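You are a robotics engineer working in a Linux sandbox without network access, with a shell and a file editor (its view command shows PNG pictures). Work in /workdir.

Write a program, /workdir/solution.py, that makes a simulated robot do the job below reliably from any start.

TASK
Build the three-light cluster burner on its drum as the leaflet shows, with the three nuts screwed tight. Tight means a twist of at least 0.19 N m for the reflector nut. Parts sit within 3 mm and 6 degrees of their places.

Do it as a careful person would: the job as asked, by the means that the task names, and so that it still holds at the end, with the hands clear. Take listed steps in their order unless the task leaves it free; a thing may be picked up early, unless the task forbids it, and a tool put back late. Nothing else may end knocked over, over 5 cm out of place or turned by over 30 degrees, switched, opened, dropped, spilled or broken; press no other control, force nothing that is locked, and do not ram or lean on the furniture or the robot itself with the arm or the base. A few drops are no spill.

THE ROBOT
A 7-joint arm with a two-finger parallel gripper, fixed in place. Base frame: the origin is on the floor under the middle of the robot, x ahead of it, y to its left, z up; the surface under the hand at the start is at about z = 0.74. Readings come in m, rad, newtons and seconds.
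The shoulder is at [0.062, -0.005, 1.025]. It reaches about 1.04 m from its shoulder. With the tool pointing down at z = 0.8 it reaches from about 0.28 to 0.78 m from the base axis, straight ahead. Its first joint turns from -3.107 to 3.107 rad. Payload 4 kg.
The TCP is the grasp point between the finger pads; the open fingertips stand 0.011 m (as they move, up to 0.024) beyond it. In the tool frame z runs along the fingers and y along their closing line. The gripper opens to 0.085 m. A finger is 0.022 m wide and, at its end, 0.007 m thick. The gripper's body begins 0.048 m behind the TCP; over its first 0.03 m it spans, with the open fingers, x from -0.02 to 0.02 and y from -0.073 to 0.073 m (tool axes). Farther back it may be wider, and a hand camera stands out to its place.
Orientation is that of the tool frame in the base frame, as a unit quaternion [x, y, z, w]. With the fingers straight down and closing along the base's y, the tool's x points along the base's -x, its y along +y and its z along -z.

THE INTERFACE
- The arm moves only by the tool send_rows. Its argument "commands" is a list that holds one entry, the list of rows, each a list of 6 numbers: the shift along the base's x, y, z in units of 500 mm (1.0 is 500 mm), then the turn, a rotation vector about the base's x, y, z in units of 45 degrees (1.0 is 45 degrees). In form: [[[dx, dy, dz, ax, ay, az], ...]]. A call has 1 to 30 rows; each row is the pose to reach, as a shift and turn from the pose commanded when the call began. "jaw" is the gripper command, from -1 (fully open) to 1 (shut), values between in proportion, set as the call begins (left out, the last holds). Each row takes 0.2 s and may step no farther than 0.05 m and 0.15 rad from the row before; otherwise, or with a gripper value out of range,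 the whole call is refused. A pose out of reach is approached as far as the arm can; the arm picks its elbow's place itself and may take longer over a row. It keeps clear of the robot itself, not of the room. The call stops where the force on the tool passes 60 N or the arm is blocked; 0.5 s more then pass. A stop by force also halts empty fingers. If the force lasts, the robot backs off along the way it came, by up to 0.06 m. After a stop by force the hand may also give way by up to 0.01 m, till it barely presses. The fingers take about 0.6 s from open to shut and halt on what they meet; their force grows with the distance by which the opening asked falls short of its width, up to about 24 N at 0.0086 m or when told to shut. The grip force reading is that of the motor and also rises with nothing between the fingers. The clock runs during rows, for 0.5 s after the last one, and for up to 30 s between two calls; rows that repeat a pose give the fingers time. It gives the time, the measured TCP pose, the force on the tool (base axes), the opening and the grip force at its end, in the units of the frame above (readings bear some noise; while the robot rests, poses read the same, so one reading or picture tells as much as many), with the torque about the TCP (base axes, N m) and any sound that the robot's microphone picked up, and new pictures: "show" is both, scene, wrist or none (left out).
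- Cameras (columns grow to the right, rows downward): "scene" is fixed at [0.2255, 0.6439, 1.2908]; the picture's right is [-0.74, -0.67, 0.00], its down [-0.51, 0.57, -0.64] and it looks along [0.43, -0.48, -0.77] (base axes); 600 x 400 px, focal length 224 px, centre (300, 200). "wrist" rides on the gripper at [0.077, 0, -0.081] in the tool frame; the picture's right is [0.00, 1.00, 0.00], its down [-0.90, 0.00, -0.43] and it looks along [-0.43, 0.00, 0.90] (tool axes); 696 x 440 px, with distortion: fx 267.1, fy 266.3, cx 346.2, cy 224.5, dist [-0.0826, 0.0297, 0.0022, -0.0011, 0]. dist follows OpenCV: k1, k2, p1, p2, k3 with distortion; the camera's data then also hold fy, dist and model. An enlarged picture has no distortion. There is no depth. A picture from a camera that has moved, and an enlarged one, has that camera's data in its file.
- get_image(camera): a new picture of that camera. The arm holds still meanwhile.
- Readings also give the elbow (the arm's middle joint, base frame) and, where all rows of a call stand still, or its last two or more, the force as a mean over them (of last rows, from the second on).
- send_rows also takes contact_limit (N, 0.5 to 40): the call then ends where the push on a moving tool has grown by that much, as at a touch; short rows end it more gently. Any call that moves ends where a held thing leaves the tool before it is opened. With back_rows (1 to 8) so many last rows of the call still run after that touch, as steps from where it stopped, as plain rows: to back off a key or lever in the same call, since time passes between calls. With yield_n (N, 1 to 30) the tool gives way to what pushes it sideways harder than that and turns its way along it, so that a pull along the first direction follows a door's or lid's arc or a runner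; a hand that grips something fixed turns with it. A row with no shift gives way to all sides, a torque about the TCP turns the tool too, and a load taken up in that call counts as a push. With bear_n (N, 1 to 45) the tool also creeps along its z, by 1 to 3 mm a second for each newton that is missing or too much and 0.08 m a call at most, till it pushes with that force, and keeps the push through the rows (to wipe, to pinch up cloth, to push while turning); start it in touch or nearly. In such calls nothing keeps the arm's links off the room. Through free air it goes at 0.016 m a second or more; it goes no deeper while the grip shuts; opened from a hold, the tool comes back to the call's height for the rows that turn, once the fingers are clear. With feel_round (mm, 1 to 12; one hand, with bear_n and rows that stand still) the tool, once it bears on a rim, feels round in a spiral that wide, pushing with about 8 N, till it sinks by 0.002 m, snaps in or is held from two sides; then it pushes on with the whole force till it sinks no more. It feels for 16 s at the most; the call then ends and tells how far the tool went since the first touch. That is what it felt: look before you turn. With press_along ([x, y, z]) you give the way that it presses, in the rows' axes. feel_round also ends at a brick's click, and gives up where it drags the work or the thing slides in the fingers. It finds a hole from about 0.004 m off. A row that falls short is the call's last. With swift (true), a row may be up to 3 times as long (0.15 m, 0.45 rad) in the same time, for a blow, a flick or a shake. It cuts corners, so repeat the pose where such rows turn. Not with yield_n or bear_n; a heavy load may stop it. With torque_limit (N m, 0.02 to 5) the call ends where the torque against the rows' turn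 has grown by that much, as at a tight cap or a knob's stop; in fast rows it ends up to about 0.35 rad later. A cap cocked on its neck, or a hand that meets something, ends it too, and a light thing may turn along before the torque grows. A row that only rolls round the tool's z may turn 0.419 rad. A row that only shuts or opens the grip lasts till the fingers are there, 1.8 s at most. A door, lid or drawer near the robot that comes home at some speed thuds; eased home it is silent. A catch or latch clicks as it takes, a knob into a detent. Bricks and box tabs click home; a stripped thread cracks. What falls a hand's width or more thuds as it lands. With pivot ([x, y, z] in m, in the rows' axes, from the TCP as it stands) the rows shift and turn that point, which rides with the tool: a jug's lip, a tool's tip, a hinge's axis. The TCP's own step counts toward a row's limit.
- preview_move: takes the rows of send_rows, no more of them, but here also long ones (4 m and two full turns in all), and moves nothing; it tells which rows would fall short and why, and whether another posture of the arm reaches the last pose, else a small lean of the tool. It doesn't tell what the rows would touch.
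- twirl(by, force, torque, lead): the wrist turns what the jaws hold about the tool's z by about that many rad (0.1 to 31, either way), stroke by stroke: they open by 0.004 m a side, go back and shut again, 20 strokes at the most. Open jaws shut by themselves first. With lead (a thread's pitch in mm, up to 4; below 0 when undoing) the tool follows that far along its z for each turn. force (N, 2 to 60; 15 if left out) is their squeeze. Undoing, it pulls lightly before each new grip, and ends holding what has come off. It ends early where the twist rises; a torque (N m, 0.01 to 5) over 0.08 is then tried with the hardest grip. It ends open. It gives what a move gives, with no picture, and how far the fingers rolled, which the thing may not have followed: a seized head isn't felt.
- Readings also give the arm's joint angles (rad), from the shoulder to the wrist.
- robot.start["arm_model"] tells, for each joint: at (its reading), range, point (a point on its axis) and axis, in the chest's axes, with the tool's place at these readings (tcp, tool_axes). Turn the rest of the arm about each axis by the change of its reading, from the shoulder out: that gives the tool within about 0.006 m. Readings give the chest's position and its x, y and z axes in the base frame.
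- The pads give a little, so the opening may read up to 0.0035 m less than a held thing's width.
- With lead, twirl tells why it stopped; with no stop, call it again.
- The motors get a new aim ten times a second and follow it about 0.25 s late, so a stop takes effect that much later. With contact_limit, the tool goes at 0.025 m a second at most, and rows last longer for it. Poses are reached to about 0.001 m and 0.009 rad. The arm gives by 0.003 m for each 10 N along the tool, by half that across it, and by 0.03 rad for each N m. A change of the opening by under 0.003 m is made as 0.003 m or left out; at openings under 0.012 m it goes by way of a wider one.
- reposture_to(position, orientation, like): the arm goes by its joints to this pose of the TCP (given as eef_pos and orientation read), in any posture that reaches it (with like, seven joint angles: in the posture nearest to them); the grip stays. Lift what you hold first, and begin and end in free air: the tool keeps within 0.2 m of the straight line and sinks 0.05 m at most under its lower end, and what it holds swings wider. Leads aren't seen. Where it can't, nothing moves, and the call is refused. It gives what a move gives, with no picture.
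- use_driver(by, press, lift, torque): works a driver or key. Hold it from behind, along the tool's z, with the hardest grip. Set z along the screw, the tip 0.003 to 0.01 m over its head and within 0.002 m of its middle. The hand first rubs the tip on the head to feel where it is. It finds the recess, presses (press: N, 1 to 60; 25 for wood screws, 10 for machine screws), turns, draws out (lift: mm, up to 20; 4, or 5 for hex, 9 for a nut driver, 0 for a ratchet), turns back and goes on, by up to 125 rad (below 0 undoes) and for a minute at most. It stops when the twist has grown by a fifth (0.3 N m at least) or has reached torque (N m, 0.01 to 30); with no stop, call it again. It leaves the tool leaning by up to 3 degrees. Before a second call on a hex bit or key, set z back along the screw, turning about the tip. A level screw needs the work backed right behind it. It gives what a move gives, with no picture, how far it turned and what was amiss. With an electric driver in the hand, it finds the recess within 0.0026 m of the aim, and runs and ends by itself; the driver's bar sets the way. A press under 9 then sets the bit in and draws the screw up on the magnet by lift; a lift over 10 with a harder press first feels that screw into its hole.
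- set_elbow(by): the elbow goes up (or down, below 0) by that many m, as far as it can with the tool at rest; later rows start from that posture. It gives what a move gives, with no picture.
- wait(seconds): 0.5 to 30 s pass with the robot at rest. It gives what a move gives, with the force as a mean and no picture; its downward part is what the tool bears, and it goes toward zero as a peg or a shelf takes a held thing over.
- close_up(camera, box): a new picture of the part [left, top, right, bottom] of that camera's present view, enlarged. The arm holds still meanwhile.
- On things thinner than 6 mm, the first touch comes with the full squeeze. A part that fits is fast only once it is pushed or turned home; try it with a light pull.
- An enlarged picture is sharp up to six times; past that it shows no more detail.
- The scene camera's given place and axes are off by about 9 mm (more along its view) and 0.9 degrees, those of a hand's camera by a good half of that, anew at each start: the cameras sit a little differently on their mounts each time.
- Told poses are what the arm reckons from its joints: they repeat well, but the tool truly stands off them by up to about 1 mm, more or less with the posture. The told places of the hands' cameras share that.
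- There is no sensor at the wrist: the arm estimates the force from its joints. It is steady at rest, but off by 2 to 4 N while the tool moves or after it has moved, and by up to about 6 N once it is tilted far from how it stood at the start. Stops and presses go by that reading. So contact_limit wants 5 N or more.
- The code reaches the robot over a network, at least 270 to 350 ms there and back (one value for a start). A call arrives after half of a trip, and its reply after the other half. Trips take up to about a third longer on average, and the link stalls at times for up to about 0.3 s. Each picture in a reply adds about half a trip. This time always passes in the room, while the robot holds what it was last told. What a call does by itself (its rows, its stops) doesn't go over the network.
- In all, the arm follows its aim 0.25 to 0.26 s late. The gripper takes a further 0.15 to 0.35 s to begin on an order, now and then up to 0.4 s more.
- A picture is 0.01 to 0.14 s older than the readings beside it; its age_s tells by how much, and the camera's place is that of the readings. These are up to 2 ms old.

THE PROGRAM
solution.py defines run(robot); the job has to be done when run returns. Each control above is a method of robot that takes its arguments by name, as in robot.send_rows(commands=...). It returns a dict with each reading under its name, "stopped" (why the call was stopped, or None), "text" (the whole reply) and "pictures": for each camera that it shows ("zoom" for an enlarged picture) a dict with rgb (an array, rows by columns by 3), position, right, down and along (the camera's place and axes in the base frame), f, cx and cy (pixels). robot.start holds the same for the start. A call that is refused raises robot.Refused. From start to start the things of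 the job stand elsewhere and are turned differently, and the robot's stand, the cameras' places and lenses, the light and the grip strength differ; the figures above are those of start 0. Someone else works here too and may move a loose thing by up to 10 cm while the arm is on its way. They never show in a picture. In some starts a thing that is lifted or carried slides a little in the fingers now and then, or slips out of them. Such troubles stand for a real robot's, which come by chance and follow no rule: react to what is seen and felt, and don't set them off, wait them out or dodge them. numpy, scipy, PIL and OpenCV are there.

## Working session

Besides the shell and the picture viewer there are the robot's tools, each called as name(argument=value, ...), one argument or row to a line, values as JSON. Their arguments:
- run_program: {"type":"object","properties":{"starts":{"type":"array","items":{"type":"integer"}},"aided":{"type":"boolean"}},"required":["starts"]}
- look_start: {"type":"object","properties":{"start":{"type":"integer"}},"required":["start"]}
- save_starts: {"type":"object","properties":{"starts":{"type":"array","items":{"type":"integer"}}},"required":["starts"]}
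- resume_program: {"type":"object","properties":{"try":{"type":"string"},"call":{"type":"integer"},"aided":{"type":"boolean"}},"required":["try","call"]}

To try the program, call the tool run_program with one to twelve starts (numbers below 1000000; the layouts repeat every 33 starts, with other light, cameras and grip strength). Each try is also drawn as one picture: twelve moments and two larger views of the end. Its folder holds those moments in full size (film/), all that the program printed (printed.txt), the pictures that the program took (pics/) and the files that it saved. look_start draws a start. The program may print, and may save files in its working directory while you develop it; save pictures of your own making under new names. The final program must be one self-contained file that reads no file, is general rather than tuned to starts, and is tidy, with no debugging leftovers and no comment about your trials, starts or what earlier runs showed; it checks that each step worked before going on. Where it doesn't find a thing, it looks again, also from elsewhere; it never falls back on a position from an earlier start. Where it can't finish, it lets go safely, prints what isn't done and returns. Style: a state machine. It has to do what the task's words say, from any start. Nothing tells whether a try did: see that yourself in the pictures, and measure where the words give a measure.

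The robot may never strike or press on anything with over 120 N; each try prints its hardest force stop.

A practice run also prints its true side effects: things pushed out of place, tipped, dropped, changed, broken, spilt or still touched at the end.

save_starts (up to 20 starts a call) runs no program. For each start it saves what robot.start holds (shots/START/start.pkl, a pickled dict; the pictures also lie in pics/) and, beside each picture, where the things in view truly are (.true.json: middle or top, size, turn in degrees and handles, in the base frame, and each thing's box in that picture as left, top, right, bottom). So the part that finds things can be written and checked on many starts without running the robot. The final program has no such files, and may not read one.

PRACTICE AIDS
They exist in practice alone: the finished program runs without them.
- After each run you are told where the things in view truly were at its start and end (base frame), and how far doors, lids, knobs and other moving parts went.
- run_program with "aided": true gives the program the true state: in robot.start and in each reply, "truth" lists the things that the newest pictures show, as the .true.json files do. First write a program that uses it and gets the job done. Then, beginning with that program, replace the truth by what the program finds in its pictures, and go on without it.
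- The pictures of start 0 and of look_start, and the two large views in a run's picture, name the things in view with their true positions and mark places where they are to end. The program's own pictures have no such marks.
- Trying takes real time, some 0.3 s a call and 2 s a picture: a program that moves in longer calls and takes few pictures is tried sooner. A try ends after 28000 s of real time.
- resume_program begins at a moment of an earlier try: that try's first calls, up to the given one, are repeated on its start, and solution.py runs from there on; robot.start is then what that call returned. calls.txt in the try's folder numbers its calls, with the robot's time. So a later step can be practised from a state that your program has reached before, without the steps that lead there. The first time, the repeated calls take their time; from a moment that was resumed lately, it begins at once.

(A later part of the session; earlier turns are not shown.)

```bash
cd /workdir; grep -n "" runs/015_start27/log.txt | awk -F: '$1>17' | grep -v "observe .* gone 0 \[\]" | cut -c1-300 | head -150
```

```text
18:choose n 41 t77 [0.4, 1.0, -0.7, 0.7, -2.6, -1.5, 1.2] 
19:   REFUSED reposture_to it found no way there; nothing moved
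20:approach n 44 t112  
21:   observe 4s gone 1 [('spacer', [502, 545, 760], '', 0.68, '')] [0.1, 0.1, 0.0]
22:pick n 46 t118 [0.7, 1.3, -1.1, 0.5, -2.2, -1.6, 2.9] spacer sleeve at [502.1, 545.0, 760.2] lean -0 tilt 0 open 34 cost 0.1
23:   lower {'step': 0.004} short -0.4 xy [0.3, 0.9] F [-1.1, 0.1, -0.8]
24:   call 53 send_rows {} | ['time: 134.3', 'force: [-0.6, 0.2, -2.9]', 'opening: 0.0', 'grasp_force: 19.0', 'joint angles: [0.702, 1.328, -1.059, 0.517, -2.135, -1.543, 2.882]', "joints allow a turn about the tool's z of: [6.109, -0.175]", 'stopped in row 5: the held thing left the tool; the comma
25:recover n 53 t134  
26:search n 53 t134  
27:take_stock n 56 t139  mount [-2.3, 1.3, 6.7] drum [608.0, 367.0, 740.2] boards [([602.5, 645.7], [134.2, 139.6]), ([577.0, 122.0], [134.0, 139.0])]
28:   observe 3s gone 1 [('spacer', [502, 545, 760], '', 0.92, ''), ('spacer', [523, 614, 760], '', 0.86, '')] None
29:choose n 56 t139 [0.5, 0.9, -1.2, 0.9, -2.2, -1.5, 2.7] 
30:approach n 58 t156  
31:   observe 1s gone 1 [('spacer', [501, 544, 760], '', 0.87, '')] [-0.4, -0.4, 0.0]
32:pick n 60 t159 [0.9, 0.7, -0.0, 1.3, 0.0, 0.9, 0.0] spacer sleeve at [501.5, 544.3, 760.2] lean -0 tilt 0 open 34 cost 0.1
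33:   lower {'step': 0.004} short -0.0 xy [-0.1, -0.1] F [-1.7, 1.4, -0.8]
34:carry n 67 t174  
35:   locate_held ([-0.4, -0.1, 0.9], [-0.2, 0.3, -0.0], np.float64(0.59), 'open', 19.7)
36:   locate_burner ([-0.2, 0.2, 0.0], -0.0, 0.74)
37:insert n 69 t177 [0.6, 1.1, 0.0, 0.7, -0.0, 1.4, 0.1] 
38:   lower {} short 2.2 xy [0.4, -0.0] F [-0.9, -1.3, 3.7]
39:check n 75 t192  
40:   height_on_seat (-0.7, 0.73)
41:choose n 77 t194 [0.6, 1.2, 0.0, 0.5, -0.0, 1.5, 0.1] 
42:approach n 77 t194  
43:   observe 2s gone 1 [] []
44:search n 79 t199  
45:take_stock n 82 t206  mount [-2.3, 1.3, 6.7] drum [607.8, 367.1, 740.2] boards [([602.5, 645.7], [134.2, 139.6]), ([577.0, 122.0], [134.0, 139.0])]
46:   observe 3s gone 1 [('reflec', [672, 585, 762], '', 0.76, ''), ('spacer', [585, 677, 760], '', 0.85, '')] None
47:choose n 82 t206 [0.9, 0.9, -0.0, 0.5, 0.0, 1.5, 0.0] 
48:approach n 82 t206  
49:   observe 0s gone 1 [('spacer', [586, 676, 760], '', 0.88, '')] [0.3, -0.3, 0.0]
50:pick n 84 t212 [0.9, 1.2, -0.0, 0.4, 0.0, 1.3, -0.0] spacer sleeve at [585.6, 676.4, 760.2] lean 27 tilt 27 open 34 cost 0.5
51:   lower {'step': 0.004} short -0.3 xy [0.8, 0.1] F [-0.9, 0.6, 2.2]
52:carry n 91 t226  
53:   locate_held ([-1.1, -0.2, 1.2], [-0.1, 0.3, 0.0], np.float64(0.81), 'open', 19.7)
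54:   locate_burner ([-0.0, 0.0, 0.0], 0.1, 0.81)
55:insert n 93 t229 [0.9, 0.7, 0.2, 1.7, 0.0, 0.4, -0.3] 
56:   lower {} short 1.5 xy [-0.1, -0.4] F [-0.2, -0.1, 3.6]
57:check n 99 t244  
58:   height_on_seat (-0.2, 0.81)
59:choose n 101 t246 [0.8, 0.7, 0.2, 1.6, 0.0, 0.4, -0.3] 
60:approach n 101 t246  
61:   observe 6s gone 1 [('pilot ', [651, 737, 797], '', 0.65, '')] [-0.0, 0.1, -0.0]
62:pick n 103 t251 [0.9, 1.2, -0.0, 0.7, 0.1, 0.3, -0.1] pilot tube at [651.0, 736.9, 797.2] lean 54 tilt 54 open 32 cost 8.2
63:   lower {'step': 0.004} short -0.5 xy [-0.2, 0.3] F [1.2, -1.0, 1.9]
64:park n 110 t270  
65:   locate_held ([-1.0, 0.1, 0.7], [-0.5, -0.1, -0.0], np.float64(0.55), 'open', 18.1)
66:   lower {} short -0.3 xy [0.2, 0.2] F [-0.4, -0.2, 1.5]
67:choose n 118 t288 [0.0, 1.2, 0.1, 0.6, -0.3, 1.9, -0.3] 
68:approach n 118 t288  
69:   observe 2s gone 2 [('spacer', [646, 774, 760], '', 0.67, ''), ('holder', [651, 737, 762], '', 0.73, '')] [-0.4, 0.2, 0.0]
70:pick n 120 t293 [0.9, 1.2, -0.0, 0.4, 0.0, 0.9, -0.0] spacer sleeve at [646.0, 774.4, 760.2] lean 54 tilt 54 open 27 cost 3.0
71:   lower {'step': 0.004} short 0.0 xy [-0.4, 0.3] F [0.3, -1.5, 1.1]
72:carry n 126 t307  
73:   locate_held ([-0.4, -0.1, 0.5], [-0.7, 0.2, -0.0], np.float64(0.77), 'open', 20.0)
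74:   locate_burner ([0.1, -0.0, 0.0], -0.0, 0.76)
75:insert n 128 t311 [0.4, 0.7, -0.3, 2.2, -0.2, -0.7, 0.3] 
76:   lower {} short 2.1 xy [0.4, 0.2] F [-0.9, -0.3, 3.9]
77:check n 134 t327  
78:   height_on_seat (0.1, 0.78)
79:choose n 136 t329 [0.3, 0.8, -0.3, 2.1, -0.2, -0.7, 0.3] 
80:approach n 136 t329  
81:   observe 7s gone 1 [('reflec', [672, 585, 762], '', 0.72, '')] [0.1, 0.3, 0.0]
82:pick n 138 t334 [0.8, 1.2, 0.2, 0.6, -0.2, 0.9, 0.1] reflector at [672.0, 584.9, 762.2] lean 27 tilt 27 open 35 cost 0.5
83:   lower {'step': 0.004} short -0.5 xy [-0.3, -0.5] F [-0.1, -0.2, -0.2]
84:carry n 145 t354  
85:   locate_held ([0.3, -0.4, -0.2], [-0.1, 0.2, 0.0], np.float64(0.79), 'open', 20.5)
86:   locate_burner ([-0.0, 0.2, 0.0], 0.1, 0.46)
87:insert n 147 t358 [0.1, 0.8, -0.3, 1.4, -0.2, 0.8, 1.3] 
88:   lower {} short 3.3 xy [0.2, 0.8] F [-3.4, -0.5, 5.4]
89:check n 153 t372  
90:   height_on_seat (0.5, 0.73)
91:choose n 155 t374 [0.2, 0.9, -0.3, 1.3, -0.2, 0.8, 1.2] 
92:approach n 155 t374  
93:   observe 1s gone 1 [('nut', [618, 191, 756], '', 0.72, '')] [0.0, 0.1, 0.0]
94:pick n 157 t380 [0.4, 0.9, 0.2, 1.2, -0.2, 1.1, 0.1] nut at [617.9, 190.7, 756.2] lean -0 tilt 0 open 40 cost 0.1
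95:   lower {'step': 0.004} short -0.5 xy [-0.3, -0.3] F [0.1, 1.4, 0.2]
96:carry n 164 t394  
97:   locate_held ([-0.6, -0.3, 0.9], [0.2, -0.6, -0.0], np.float64(0.7), 'open', 25.7)
98:   locate_burner ([0.4, -0.3, 0.0], -0.2, 0.65)
99:insert n 166 t398 [0.6, 1.1, 0.2, 0.7, -0.2, 1.4, 0.0] 
100:   call 171 send_rows {'contact_limit': 7} | ['time: 408.9', 'force: [-0.6, 0.6, 0.4]', 'opening: 0.0251', 'grasp_force: 23.7', 'joint angles: [0.609, 1.175, 0.194, 0.543, -0.178, 1.424, -0.005]', "joints allow a turn about the tool's z of: [3.142, -3.142]", "stopped in row 16: the force on the 
101:   lower {} short 9.8 xy [-0.3, 0.2] F [-0.6, 0.6, 0.4]
102:screw n 172 t411  
103:   twirl 176 t479 {'by': 31, 'force': 15, 'torque': 0.3, 'lead': 1.5} z 65.2 None ['fingers rolled: 15.359', 'strokes: 6'] [0.7, 1.2, 0.4, 0.6, -0.4, 1.4, -2.7]
104:   twirl 177 t538 {'by': 31, 'force': 15, 'torque': 0.3, 'lead': 1.5} z 63.8 None ['fingers rolled: 12.566', 'strokes: 5'] [0.7, 1.2, 0.4, 0.6, -0.3, 1.4, -2.7]
105:   twirl 178 t612 {'by': 31, 'force': 15, 'torque': 0.3, 'lead': 1.5} z 61.7 None ['fingers rolled: 10.612', 'strokes: 7'] [0.6, 1.2, 0.2, 0.6, -0.1, 1.4, -1.3]
106:   twirl 179 t689 {'by': 31, 'force': 15, 'torque': 0.3, 'lead': 1.5} z 61.2 None ['fingers rolled: 5.917', 'strokes: 10'] [0.6, 1.2, 0.2, 0.6, -0.2, 1.4, -1.3]
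107:   twirl 180 t752 {'by': 31, 'force': 15, 'torque': 0.3, 'lead': 1.5} z 59.4 None ['fingers rolled: 5.76', 'strokes: 7'] [0.8, 1.3, 1.3, 0.6, -1.2, 1.6, -3.1]
108:   call 181 send_rows {} | ['time: 752.9', 'force: [-1.2, 0.4, -0.2]', 'opening: 0.0383', 'grasp_force: 0.0', 'joint angles: [0.852, 1.424, 1.698, 0.607, -1.576, 1.751, -3.061]', 'out of reach, approached as far as the arm can: row 2 (row 2: joint 7 at its end (1 is at the shoulder); short by 0.
109:   twirl 182 t771 {'by': 31, 'force': 15, 'torque': 0.3, 'lead': 1.5} z 62.2 the grip shut on nothing ['fingers rolled: 0.0', 'strokes: 0'] [0.9, 1.3, 1.4, 0.7, -1.3, 1.6, 0.1]
110:   twirl 183 t785 {'by': 1.5, 'force': 60, 'torque': 0.45} z 58.5 the grip shut on nothing ['fingers rolled: 0.017', 'strokes: 1'] [0.9, 1.3, 1.4, 0.7, -1.3, 1.6, -0.1]
111:check n 183 t785  
112:   height_on_seat (1.0, 0.09)
113:   height_on_seat (23.8, 0.06)
114:search n 187 t791  
115:take_stock n 190 t796  mount [-2.3, 1.3, 6.7] drum [608.2, 367.0, 740.2] boards [([602.5, 645.7], [134.2, 139.6]), ([577.0, 122.0], [134.0, 139.0])]
116:   observe 4s gone 2 [('mantle', [657, 122, 770], '', 0.81, ''), ('mantle', [658, 202, 770], '', 0.8, '')] None
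117:survey n 190 t796  
118:take_stock n 216 t841  mount [-2.3, 1.3, 6.7] drum [608.2, 367.0, 740.2] boards [([602.5, 645.7], [134.2, 139.6]), ([577.0, 122.0], [134.0, 139.0])]
119:   observe 4s gone 3 [('pilot ', [554, 71, 758], 'tilt88', 0.72, ''), ('nozzle', [526, -6, 766], '', 0.58, ''), ('mantle', [667, -127, 754], 'tilt94', 0.59, '')] None
120:   observe 5s gone 3 [('nut', [457, 8, 756], '', 0.82, ''), ('pilot ', [553, 71, 759], 'tilt86', 0.67, ''), ('nozzle', [525, -6, 766], '', 0.61, '')] None
121:   observe 6s gone 3 [('nut', [457, 9, 756], '', 0.86, ''), ('nozzle', [479, 94, 766], '', 0.8, ''), ('nozzle', [525, -6, 766], '', 0.64, '')] None
122:   observe 5s gone 0 [('nut', [302, 201, 753], 'tilt90', 0.49, '?')] None
124:   observe 2s gone 2 [('nozzle', [533, 223, 766], '', 0.81, ''), ('nut', [542, 170, 756], '', 0.82, '')] None
125:   observe 3s gone 7 [('nut', [543, 170, 756], '', 0.9, ''), ('nozzle', [478, 94, 766], '', 0.84, ''), ('nozzle', [533, 223, 766], '', 0.79, ''), ('nozzle', [525, -6, 766], '', 0.66, ''), ('mantle', [657, 122, 770], '', 0.82, ''), ('mantle', [658, 201, 770], '', 0.77, ''), ('pilot ', [553, 71, 7
126:   observe 2s gone 2 [('mantle', [658, 121, 770], '', 0.69, ''), ('mantle', [666, -127, 754], 'tilt93', 0.52, '')] None
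127:   observe 2s gone 2 [('mantle', [658, 202, 770], '', 0.85, ''), ('mantle', [658, 122, 770], '', 0.81, '')] None
129:   observe 5s gone 0 [('nut', [386, 759, 754], 'tilt85', 0.47, '?'), ('nut', [317, 648, 753], 'tilt90', 0.44, '?')] None
130:   observe 2s gone 1 [] None
131:   observe 2s gone 1 [('holder', [651, 737, 762], '', 0.63, '')] None
132:   observe 1s gone 1 [] None
133:   observe 1s gone 1 [] None
134:survey n 220 t880  
135:take_stock n 246 t920  mount [-2.3, 1.3, 6.7] drum [608.2, 367.0, 740.2] boards [([602.5, 645.7], [134.2, 139.6]), ([577.0, 122.0], [134.0, 139.0])]
136:   observe 1s gone 1 [('mantle', [666, -127, 754], 'tilt91', 0.6, '')] None
138:   observe 4s gone 6 [('nut', [543, 170, 756], '', 0.88, ''), ('nozzle', [479, 93, 766], '', 0.8, ''), ('nozzle', [533, 223, 766], '', 0.8, ''), ('nut', [457, 8, 756], '', 0.77, ''), ('nozzle', [525, -6, 766], '', 0.61, ''), ('pilot ', [554, 71, 759], 'tilt87', 0.59, '')] None
139:   observe 2s gone 3 [('nut', [543, 170, 756], '', 0.9, ''), ('nozzle', [533, 224, 766], '', 0.83, ''), ('nozzle', [478, 93, 766], '', 0.8, '')] None
141:   observe 1s gone 4 [('nut', [542, 170, 756], '', 0.91, ''), ('nozzle', [533, 223, 766], '', 0.81, ''), ('mantle', [657, 122, 770], '', 0.81, ''), ('mantle', [657, 202, 770], '', 0.83, '')] None
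142:   observe 2s gone 6 [('nut', [543, 170, 756], '', 0.9, ''), ('nozzle', [533, 223, 766], '', 0.8, ''), ('mantle', [658, 201, 770], '', 0.87, ''), ('mantle', [658, 122, 770], '', 0.84, ''), ('pilot ', [553, 72, 759], 'tilt86', 0.75, ''), ('mantle', [666, -126, 754], 'tilt98', 0.63, '')] None
147:   observe 1s gone 1 [('holder', [651, 737, 762], '', 0.61, '')] None
149:choose n 246 t920 [0.8, 1.0, 1.6, 0.7, -1.3, 1.7, 0.4] 
150:approach n 248 t959  
151:   observe 0s gone 1 [('nut', [457, 8, 756], '', 0.85, '')] [-0.1, -0.2, 0.0]
152:pick n 250 t962 [0.1, 0.2, 0.1, 2.3, -0.1, 0.4, 0.1] nut at [457.1, 8.2, 756.2] lean 0 tilt 0 open 40 cost 0.1
153:   lower {'step': 0.004} short 0.0 xy [-0.4, -0.3] F [0.3, -0.6, 0.1]
154:carry n 255 t972  
155:   locate_held ([-0.6, -0.2, 1.0], [-0.5, -0.3, 0.0], np.float64(0.69), 'open', 25.7)
156:   locate_burner ([0.3, 0.2, 0.0], 0.5, 0.07)
157:find_burner n 257 t976  
158:   locate_burner ([0.4, -1.0, 0.0], -0.0, 0.25)
159:   locate_burner ([0.4, -1.0, 0.0], -0.0, 0.25)
160:   locate_burner ([0.4, -1.0, 0.0], 0.0, 0.25)
161:   locate_burner ([0.4, -1.0, 0.0], -0.0, 0.25)
162:   locate_burner ([0.4, -1.0, 0.0], -0.4, 0.27)
163:   locate_burner ([0.4, -1.0, 0.0], -0.3, 0.3)
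164:   locate_burner ([0.5, -1.0, 0.0], 5.5, 0.62)
165:   locate_burner ([0.6, -1.0, 0.0], -3.2, 0.62)
166:   locate_burner ([0.4, -1.0, 0.0], 3.1, 0.29)
167:   locate_burner ([0.4, -1.0, 0.0], 0.4, 0.26)
168:   locate_burner ([0.4, -1.0, 0.0], -0.0, 0.25)
169:   locate_burner ([0.4, -1.0, 0.0], -0.0, 0.25)
170:   locate_burner ([0.4, -1.0, 0.0], -0.0, 0.25)
171:   locate_burner ([0.4, -1.0, 0.0], -0.0, 0.25)
172:   locate_burner ([-1.3, 0.3, 0.0], -0.5, 0.07)
173:   locate_burner ([0.1, 2.2, 0.0], -0.1, 0.07)
174:   locate_burner ([-1.9, 0.1, 0.0], 0.0, 0.06)
175:   locate_burner ([-2.1, -0.9, 0.0], 1.1, 0.07)
176:   locate_burner ([-2.3, -0.1, 0.0], 0.1, 0.08)
```

View /workdir/runs/015_start27/film.png

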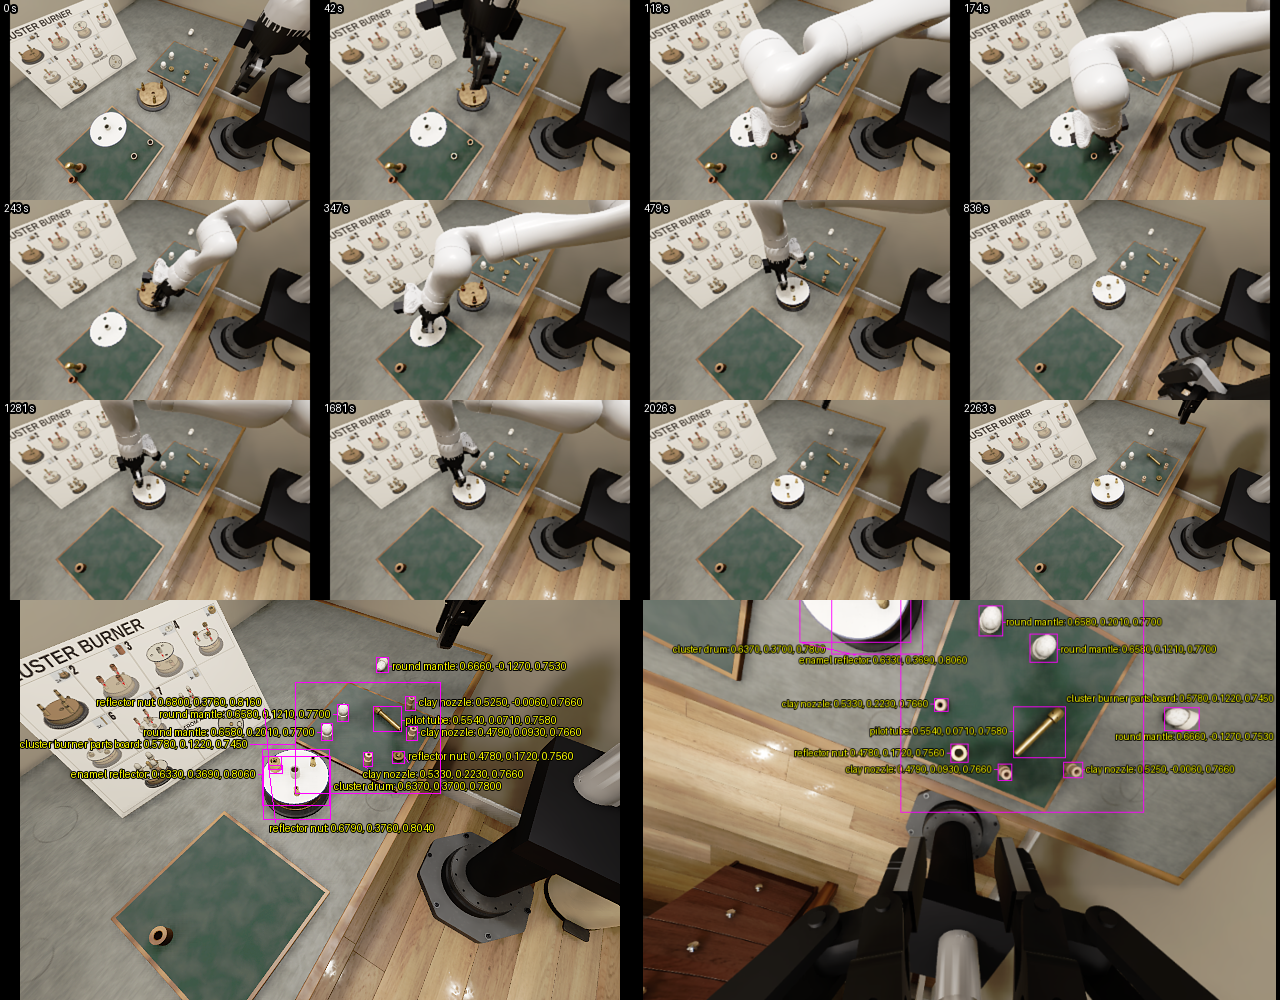

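```bash
cd /workdir && wc -l src/*.py dev/hooks.py && cat src/i_job.py
```

```text
   91 src/a_head.py
  101 src/b_shapes.py
  191 src/c_vision.py
  140 src/d_world.py
  170 src/e_arm.py
  233 src/f_plan.py
   95 src/g_see.py
  209 src/h_find.py
  416 src/i_job.py
   60 dev/hooks.py
 1706 total
# ---------------------------------------------------------------- the job

SAFE_HEIGHT = 0.32      # over the table; the leaflet is lower
FAN = (-0.25, 1.2)      # the bearings between which the hand goes to look round
TILES = [(0.55, -0.3), (0.37, -0.35), (0.37, 0.3), (0.40, 0.9), (0.57, 1.2), (0.56, 0.75), (0.55, 0.25), (0.72, -0.1),
         (0.72, 0.35), (0.73, 0.78), (0.74, 1.2), (0.89, 1.15), (0.89, 0.8)]    # as distance and bearing
SWEEPS = [(0.0, 0.0, 0.0), (0.08, -0.2, 0.15), (-0.06, 0.2, -0.12)]     # farther out, farther round, seen from aside
TRIES = 8


class Hand:
    """Moves the hand, and what it holds, clear of everything that is known."""

    def __init__(self, arm, world):
        self.arm, self.world = arm, world
        self.kind = self.held = None

    @property
    def part(self):
        return self.arm.pose @ self.held

    @property
    def empty(self):
        return self.arm.opening < 0.006

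    def let_go(self):
        self.arm.grip(max(self.arm.opening, self.kind.width) + 0.008)
        self.kind = self.held = None

    def rise(self, by):
        return self.arm.move(self.arm.aim.shifted(by * UP), step=0.015)

    def lower(self, pose, step=0.002, limit=7):
        """Goes slowly to the pose, or until the hand feels something. Tells how far short it ends."""
        self.arm.move(pose, step=step, contact_limit=limit)
        return self.arm.pose.p[2] - pose.p[2]

    def go_up(self):
        top = self.world.table + SAFE_HEIGHT
        if self.arm.pose.p[2] < top - 0.02:
            self.arm.move(self.arm.aim.shifted((top - self.arm.aim.p[2]) * UP))

    def untangle(self):
        """Takes up the plain posture again, high over the near part of the table."""
        arm = self.arm
        self.go_up()
        bearing = np.clip(arm.bearing(arm.pose.p), 0.1, 1.0)
        place = np.r_[arm.shoulder[:2], self.world.table + SAFE_HEIGHT] + 0.45 * heading(bearing)
        arm.move(Pose(place, arm.aim.R))
        arm.reposture(Pose(place, tool_axes(bearing, 0.0)))

    def route(self, goal, opening):
        """The poses by way of which the goal is reached: up, across and down, as low as is safe."""
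        arm, obstacles = self.arm, Obstacles(self.world)
        points = hand_points(*{round(arm.opening, 3), round(opening or arm.opening, 3)})
        if self.held:
            points = np.vstack([points, self.held.apply(part_points(self.kind.shape))])
        start = arm.aim
        count = np.linalg.norm(goal.p - start.p) / 0.015 + np.linalg.norm(turn_of(goal.R @ start.R.T)) / 0.08
        shares = np.linspace(0, 1, int(count) + 3)
        lifts = np.array([obstacles.lift(arm.between(start, goal, s).apply(points), 0.012, 0.022 if self.held else 0.014)
                          for s in shares])
        first, last = min(((a, max(((lifts[1:] - (1 - shares[1:]) * a) / shares[1:]).max(), 0))
                           for a in np.linspace(lifts[0], lifts.max(), 6)), key=sum)
        return [q.shifted(by * UP) for q, by in ((start, first), (goal, last)) if by > 0.001] + [goal]

    def travel(self, goal, opening=None):
        for attempt in range(2):
            if attempt:
                self.untangle()
            if self.arm.move(*self.route(goal, opening), opening=opening):
                return True
            if self.held and self.empty:
                break
        return False

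    def overlook(self, point, half, aside=0.0):
        """A picture of the point from high above, taken from aside (toward the middle of the table) if asked."""
        arm = self.arm
        out = np.clip(gap_xy(point, arm.shoulder), 0.36, 0.78)
        bearing = np.clip(arm.bearing(point) + aside / out * np.sign(np.mean(FAN) - arm.bearing(point)), *FAN)
        pose = arm.vantage(np.r_[arm.shoulder[:2], self.world.table] + out * heading(bearing), SAFE_HEIGHT)
        self.go_up()
        if not arm.move(pose, opening=None if self.held else FULL_OPENING):
            arm.reposture(pose)
        return arm.look(point, half)


class Job:
    """The state machine. Each state is a method that does one step, checks it and returns the next state."""

    def __init__(self, robot):
        self.arm, self.world = Arm(robot), World()
        self.hand, self.planner = Hand(self.arm, self.world), Planner(self.arm, self.world)
        self.views, self.sweeps = [], 0
        self.seat = self.thing = self.grasp = self.goal = None
        self.last_place, self.nut_height = None, 0.0
        self.trouble = None

    def run(self):
        state = self.get_ready
        while state:
            state = state()

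    def fail(self, why):
        self.trouble = why
        return self.withdraw

    def retry(self, state, why):
        """Counts a setback against the seat in work, and goes on with the state unless there were too many."""
        print(f"{self.seat.kind.name}: {why}")
        self.seat.tries += 1
        return state if self.seat.tries <= TRIES else self.fail(why)

    # ---- finding the drum and the parts

    def get_ready(self):
        self.hand.untangle()
        return self.survey

    def survey(self):
        """Looks over the whole table, from other places each time."""
        if self.sweeps == len(SWEEPS):
            return self.fail(f"no {self.seat.kind.name} was found" if self.seat else "the drum was not found")
        out, around, aside = SWEEPS[self.sweeps]
        origin = np.r_[self.arm.shoulder[:2], self.world.table + BOARD_HEIGHT]
        self.views = [self.hand.overlook(origin + (r + out) * heading(b + around), 0.155, aside) for r, b in TILES]
        self.sweeps += 1
        return self.take_stock if self.world.drum else self.find_drum

    def find_drum(self):
        """Tries the likeliest places from high up; the true drum then calibrates the camera from close by."""
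        arm, world = self.arm, self.world
        for top in bright_discs(self.views, world.table + 0.034, 0.059):
            views = [self.hand.overlook(top, 0.1, aside) for aside in (0.0, 0.2)]
            mount, drum = calibrate(views, top - 0.034 * UP)
            if drum_rating(views, mount, drum) < 0.55:
                continue
            arm.mount, top = mount, drum.apply(0.04 * UP)
            for height, tilt, side in ((0.15, -0.1, 1.7), (0.11, 0.7, 0.6), (0.11, 0.7, -0.6), (0.15, -0.1, -1.7)):
                pose = arm.vantage(top, height, tilt, side)
                if pose and arm.move(pose):
                    views.append(arm.look(top, 0.08))
            for reach in (0.006, 0.003, 0.0015, 0.001, 0.001):
                mount, drum = adjust(views, DRUM, mount, drum, reach)
            if drum_rating(views, mount, drum) > 0.55:
                arm.mount, world.drum, world.table = mount, drum, drum.p[2]
                self.views = [view.remounted(mount) for view in self.views]
                world.boards = find_boards(self.views, world.table)
                return self.take_stock
        return self.survey

    def take_stock(self):
        """Recognises the parts in the latest views; doubtful ones are looked at again from elsewhere."""
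        world = self.world
        for view in self.views:
            Finder(view, world).observe()
        for thing in sorted((t for t in world.loose if not t.sure), key=lambda t: -t.score):
            if thing in world.loose and world.missing():
                Finder(self.hand.overlook(thing.middle, 0.06, aside=0.16), world).observe()
        world.loose = [t for t in world.loose if t.sure]
        return self.survey if world.missing() and self.sweeps < 2 else self.choose

    def search(self):
        """Looks round the place where a part went missing."""
        self.views, self.sweeps = [self.hand.overlook(self.last_place, 0.16)], 0
        return self.take_stock

    def find_burner(self):
        """Finds the drum again when it is not where it was."""
        world = self.world
        height, radius = (0.034, 0.059) if world.wanted(REFLECTORS) else (0.058, 0.070)
        for aside in (0.0, 0.16):
            view = self.hand.overlook(world.drum.apply(height * UP), 0.19, aside)
            others = [(self.hand.kind.shape, self.hand.part)] if self.hand.held else []
            found = [locate_burner(view, world, Pose(top - height * UP, R @ world.drum.R), others, 5 * MM)
                     for top in bright_discs([view], world.table + height, radius) for R in THIRD_OF_A_TURN[::3]]
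            drum, score = max(found, key=lambda f: f[1], default=(None, 0))
            if score > 0.45:
                world.drum = drum
                return self.carry if self.hand.held else self.choose
        return self.fail("the drum was lost from sight")

    # ---- fetching a part

    def choose(self):
        """Picks the next seat, the farthest first, and the part for it; or a part that is in that one's way."""
        world, planner = self.world, self.planner
        waiting = [s for s in world.seats if not s.filled]
        if not waiting:
            return self.inspect
        self.seat = max((s for s in waiting if s.kind is waiting[0].kind),
                        key=lambda s: round(gap_xy(world.seated(s).p, self.arm.shoulder), 2))
        things = [t for t in world.loose if t.kind is self.seat.kind and t.sure]
        if not things:
            return self.survey
        plans = [(grasp, t) for t in things if (grasp := planner.choose(t, self.seat))]
        plans = plans or [(planner.choose(b), b) for t in things if (b := planner.blocker(t, self.seat))]
        if not plans:
            self.last_place = things[0].middle
            return self.retry(self.search, "it cannot be grasped where it is")
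        self.grasp, self.thing = min(plans, key=lambda p: p[0].cost)
        joints = np.abs(self.arm.reading["joint angles"])
        if joints[2] > 0.8 or joints[4] > 2.3 or joints[6] > 2.9:
            self.hand.untangle()
        return self.approach

    def approach(self):
        """Hovers over the part and measures it, and its neighbours, from close by."""
        thing, world = self.thing, self.world
        self.last_place = thing.middle
        stand = self.arm.vantage(thing.middle, 0.13) if self.seat.tries % 2 else None
        if not self.hand.travel(stand or self.grasp.pose.shifted(HOVER * UP), self.grasp.opening):
            return self.retry(self.choose, "the hand did not get there")
        half = max(0.05, thing.shape.radius + 0.02, thing.shape.height * 0.7)
        Finder(self.arm.look(thing.middle, half), world).observe(wanted=thing)
        world.loose = [t for t in world.loose if t.sure]
        again = [t for t in world.loose if t.kind is thing.kind and np.linalg.norm(t.middle - thing.middle) < 0.008]
        if not again:
            return self.retry(self.search if world.missing() else self.choose, "a part is not where it was")
        self.thing = again[0]
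        self.grasp = self.planner.choose(self.thing, self.seat if thing.kind is self.seat.kind else None)
        return self.pick if self.grasp else self.retry(self.choose, "there is no room for the fingers")

    def pick(self):
        arm, hand, thing, grasp = self.arm, self.hand, self.thing, self.grasp
        kind, fingers = thing.kind, grasp.pose.apply(hand_points(grasp.opening))
        top = columns(kind.shape, thing.pose)[:, 2].max() + 0.007 * thing.upright
        above = grasp.pose.shifted(np.clip(top + 0.003 - fingers[:, 2].min(), 0.012, HOVER) * UP)
        if not (hand.travel(grasp.pose.shifted(HOVER * UP), grasp.opening) and arm.settle(above)):
            return self.retry(self.choose, "the hand did not get there")
        if hand.lower(grasp.pose, step=0.004) > 0.004:
            hand.rise(HOVER)
            return self.retry(self.search, "the fingers met something")
        arm.grip(0.0)
        if not kind.width - 0.0045 < arm.opening < grasp.opening - 0.003:
            arm.grip(grasp.opening)
            hand.rise(HOVER)
            return self.retry(self.search, "the fingers did not close on the part")
        self.world.loose.remove(thing)
        if thing.shape is PILOT_IN_HOLDER:
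            self.world.loose.append(Thing(HOLDERS, thing.pose, thing.level, sure=True))
        hand.kind, hand.held = kind, centred(kind, arm.pose.inverse() @ grasp.pose @ grasp.held)
        hand.rise(0.045)
        if hand.empty:
            return self.recover
        return self.carry if kind is self.seat.kind else self.park

    def recover(self):
        """The part has left the fingers."""
        self.last_place = np.r_[self.arm.pose.p[:2], self.world.table]
        self.hand.kind = self.hand.held = None
        return self.retry(self.search, "a part slipped out of the fingers")

    def measure_held(self, view):
        held, score = locate_held(view, self.hand.kind, self.hand.held)
        if score > 0.3:
            self.hand.held = held

    def park(self):
        """Puts the part down on a free spot: to be gripped anew, or out of another's way."""
        arm, hand, kind = self.arm, self.hand, self.hand.kind
        self.measure_held(arm.look(hand.part.apply(kind.shape.height / 2 * UP), max(0.035, kind.shape.height * 0.7, kind.shape.radius)))
        if not self.put_down():
            return self.recover if hand.empty else self.fail("there is no place to put a part down")
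        return self.retry(self.choose, f"a {kind.name} was put down for now")

    def put_down(self):
        arm, hand, kind = self.arm, self.hand, self.hand.kind
        pose = self.planner.parking(kind, hand.held)
        if not (pose and hand.travel(pose.shifted(HOVER * UP)) and arm.settle(pose.shifted(0.014 * UP))):
            return False
        hand.lower(pose.shifted(-0.001 * UP))
        thing = Thing(kind, hand.part, self.world.table + BOARD_HEIGHT, sure=True)
        if thing.upright:
            thing.pose = Pose(np.r_[thing.pose.p[:2], thing.level], swing(thing.pose.axis, UP) @ thing.pose.R)
        self.world.loose.append(thing)
        hand.let_go()
        hand.rise(HOVER)
        return True

    # ---- fitting a part

    def carry(self):
        """Brings the part near its seat and measures both in one picture, until they agree with the plan."""
        arm, hand, world, seat = self.arm, self.hand, self.world, self.seat
        kind = seat.kind
        self.goal = None
        for sighting in range(4):
            before = self.goal
            self.goal = self.planner.seating(seat, hand.held, Obstacles(world), like=before)[1]
            if not self.goal:
                return self.park
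            if before and angle_between(before.axis, self.goal.axis) < 0.1 and gap_xy(before.p, self.goal.p) < 0.008:
                break
            back = np.cross(self.goal.R[:, 1], UP) * (0.05 if kind is REFLECTORS else 0.025)
            if not hand.travel(self.goal.shifted((kind.entry - kind.seat + 0.022) * UP + back)):
                return self.recover if hand.empty else self.retry(self.carry, "the hand did not get to the drum")
            middle = hand.part.apply(kind.shape.height / 2 * UP)
            entry = world.seated(seat).apply((kind.entry - kind.seat) * UP)
            half = {REFLECTORS: 0.09, PILOTS: 0.06}.get(kind, 0.045)
            view = arm.look(middle if kind is REFLECTORS else (middle + entry) / 2, half)
            self.measure_held(view)
            drum, score = locate_burner(view, world, world.drum, [(kind.shape, hand.part)])
            if score < 0.33:
                return self.retry(self.find_burner, "the drum is not where it was")
            world.drum = drum
        return self.insert

    def insert(self):
        """Lowers the part onto its post or into its hole, by touch."""
        arm, hand, kind = self.arm, self.hand, self.seat.kind
        depth = kind.entry - kind.seat
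        above = self.goal.shifted((depth + 0.005) * UP)
        arrived = arm.move(above.shifted(0.012 * UP), step=0.02) and arm.settle(above)
        short = hand.lower(self.goal.shifted(-0.003 * UP)) - 0.003 if arrived else depth
        if arrived and short > depth - 0.004 and self.seat.tries and not hand.empty:
            arm.send([arm.aim] * 5, bear_n=8, feel_round=3, press_along=[0, 0, -1])
            short = hand.lower(Pose(np.r_[arm.pose.p[:2], self.goal.p[2] - 0.003], self.goal.R)) - 0.003
        slack = 0.011 if kind is NUTS else 0.0015
        if arrived and slack < short < depth - 0.0015 and not hand.empty:
            short = hand.lower(arm.aim.shifted(-(short + 0.005) * UP), step=0.001, limit=16) - 0.005
        if hand.empty:
            return self.recover
        if short > slack + 0.001:
            hand.rise(depth - short + 0.02)
            return self.recover if hand.empty else self.retry(self.carry, "it did not go on")
        self.nut_height = hand.part.p[2]
        hand.let_go()
        self.seat.filled = True
        return self.screw if kind is NUTS else self.check

    def screw(self):
        """Runs the nut down its thread and tightens it with the hardest grip."""
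        arm, hand = self.arm, self.hand
        pose = self.planner.turning(self.seat, self.nut_height)
        lowest = self.planner.turning(self.seat, self.world.seated(self.seat).p[2]).p[2]
        if angle_between(arm.pose.axis, pose.axis) > 0.08 or arm.pose.p[2] > pose.p[2] + 0.006:
            hand.rise(0.02)
            hand.travel(pose.shifted(0.035 * UP), NUTS.width + 0.010)
            arm.settle(pose.shifted(0.016 * UP))
            hand.lower(pose)
        else:
            pose = Pose(pose.p, swing(arm.pose.axis, pose.axis) @ arm.pose.R)
        arm.settle(pose)
        for _ in range(6):
            tight = arm.twirl(by=31, force=15, torque=0.3, lead=1.5)
            if arm.pose.p[2] < lowest - 0.0005:
                arm.settle(Pose(np.r_[pose.p[:2], lowest], arm.pose.R))
            if tight:
                break
        arm.twirl(by=1.5, force=60, torque=0.45)
        if not tight:
            print("nut: no rise of the twist was felt")
        return self.check

    def check(self):
        """Draws the hand back and sees whether the part sits on its seat."""
        arm, hand, world, seat = self.arm, self.hand, self.world, self.seat
        kind, left_at = seat.kind, arm.pose
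        hand.rise(min(kind.shape.height, 0.03) + 0.02)
        middle = world.seated(seat).apply(0.7 * kind.shape.height * UP)
        for tilt in (None, 0.7):
            if tilt and not hand.travel(arm.vantage(middle, 0.11, tilt), FULL_OPENING):
                break
            view = arm.look(middle, kind.shape.radius + 0.03)
            height, score = height_on_seat(view, world, seat) or (0.0, 0.0)
            if score > 0.4 and height < (0.006 if kind is PILOTS else 0.002):
                self.sweeps = 0
                return self.choose
        if score < 0.3:
            seat.filled, self.last_place = False, middle
            return self.retry(self.search, "it is not on its seat")
        self.nut_height = world.seated(seat).p[2] + height
        if kind is NUTS:
            return self.retry(self.screw, "it is not screwed down")
        self.goal = left_at.shifted(height * UP)
        return self.retry(self.press_home, "it sits too high")

    def press_home(self):
        arm, hand, kind = self.arm, self.hand, self.seat.kind
        if hand.travel(self.goal.shifted(0.05 * UP), kind.width + 0.010) and hand.lower(self.goal, step=0.004) < 0.004:
            arm.grip(0.0)
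            hand.lower(arm.aim.shifted((kind.seat - kind.entry) * UP), step=0.001, limit=18)
            arm.grip(kind.width + 0.008)
        return self.check

    # ---- the end

    def inspect(self):
        """Sees from two sides whether the parts that stand free are all still there."""
        arm, world = self.arm, self.world
        middle, views = world.drum.apply(0.1 * UP), []
        for side in (0.7, -0.7):
            if self.hand.travel(arm.vantage(middle, 0.12, 0.6, side), FULL_OPENING):
                views.append(arm.look(middle, 0.08))
        for seat in (s for s in world.seats if s.kind in (PILOTS, MANTLES)):
            scores = [found[1] for view in views if (found := height_on_seat(view, world, seat))]
            if scores and max(scores) < 0.3:
                self.seat, seat.filled, self.last_place = seat, False, middle
                return self.retry(self.search, "it is no longer on its seat")
        return self.withdraw

    def withdraw(self):
        if self.hand.held and not self.hand.empty:
            self.put_down()
        self.hand.go_up()
        if self.trouble:
            left = [f"{self.world.wanted(kind)} x {kind.name}" for kind in ORDER if self.world.wanted(kind)]
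            print(f"Stopped: {self.trouble}. Not fitted: {', '.join(left) or 'nothing, but the last part is not home'}.")
        else:
            print("The burner is built.")


def run(robot):
    Job(robot).run()
```

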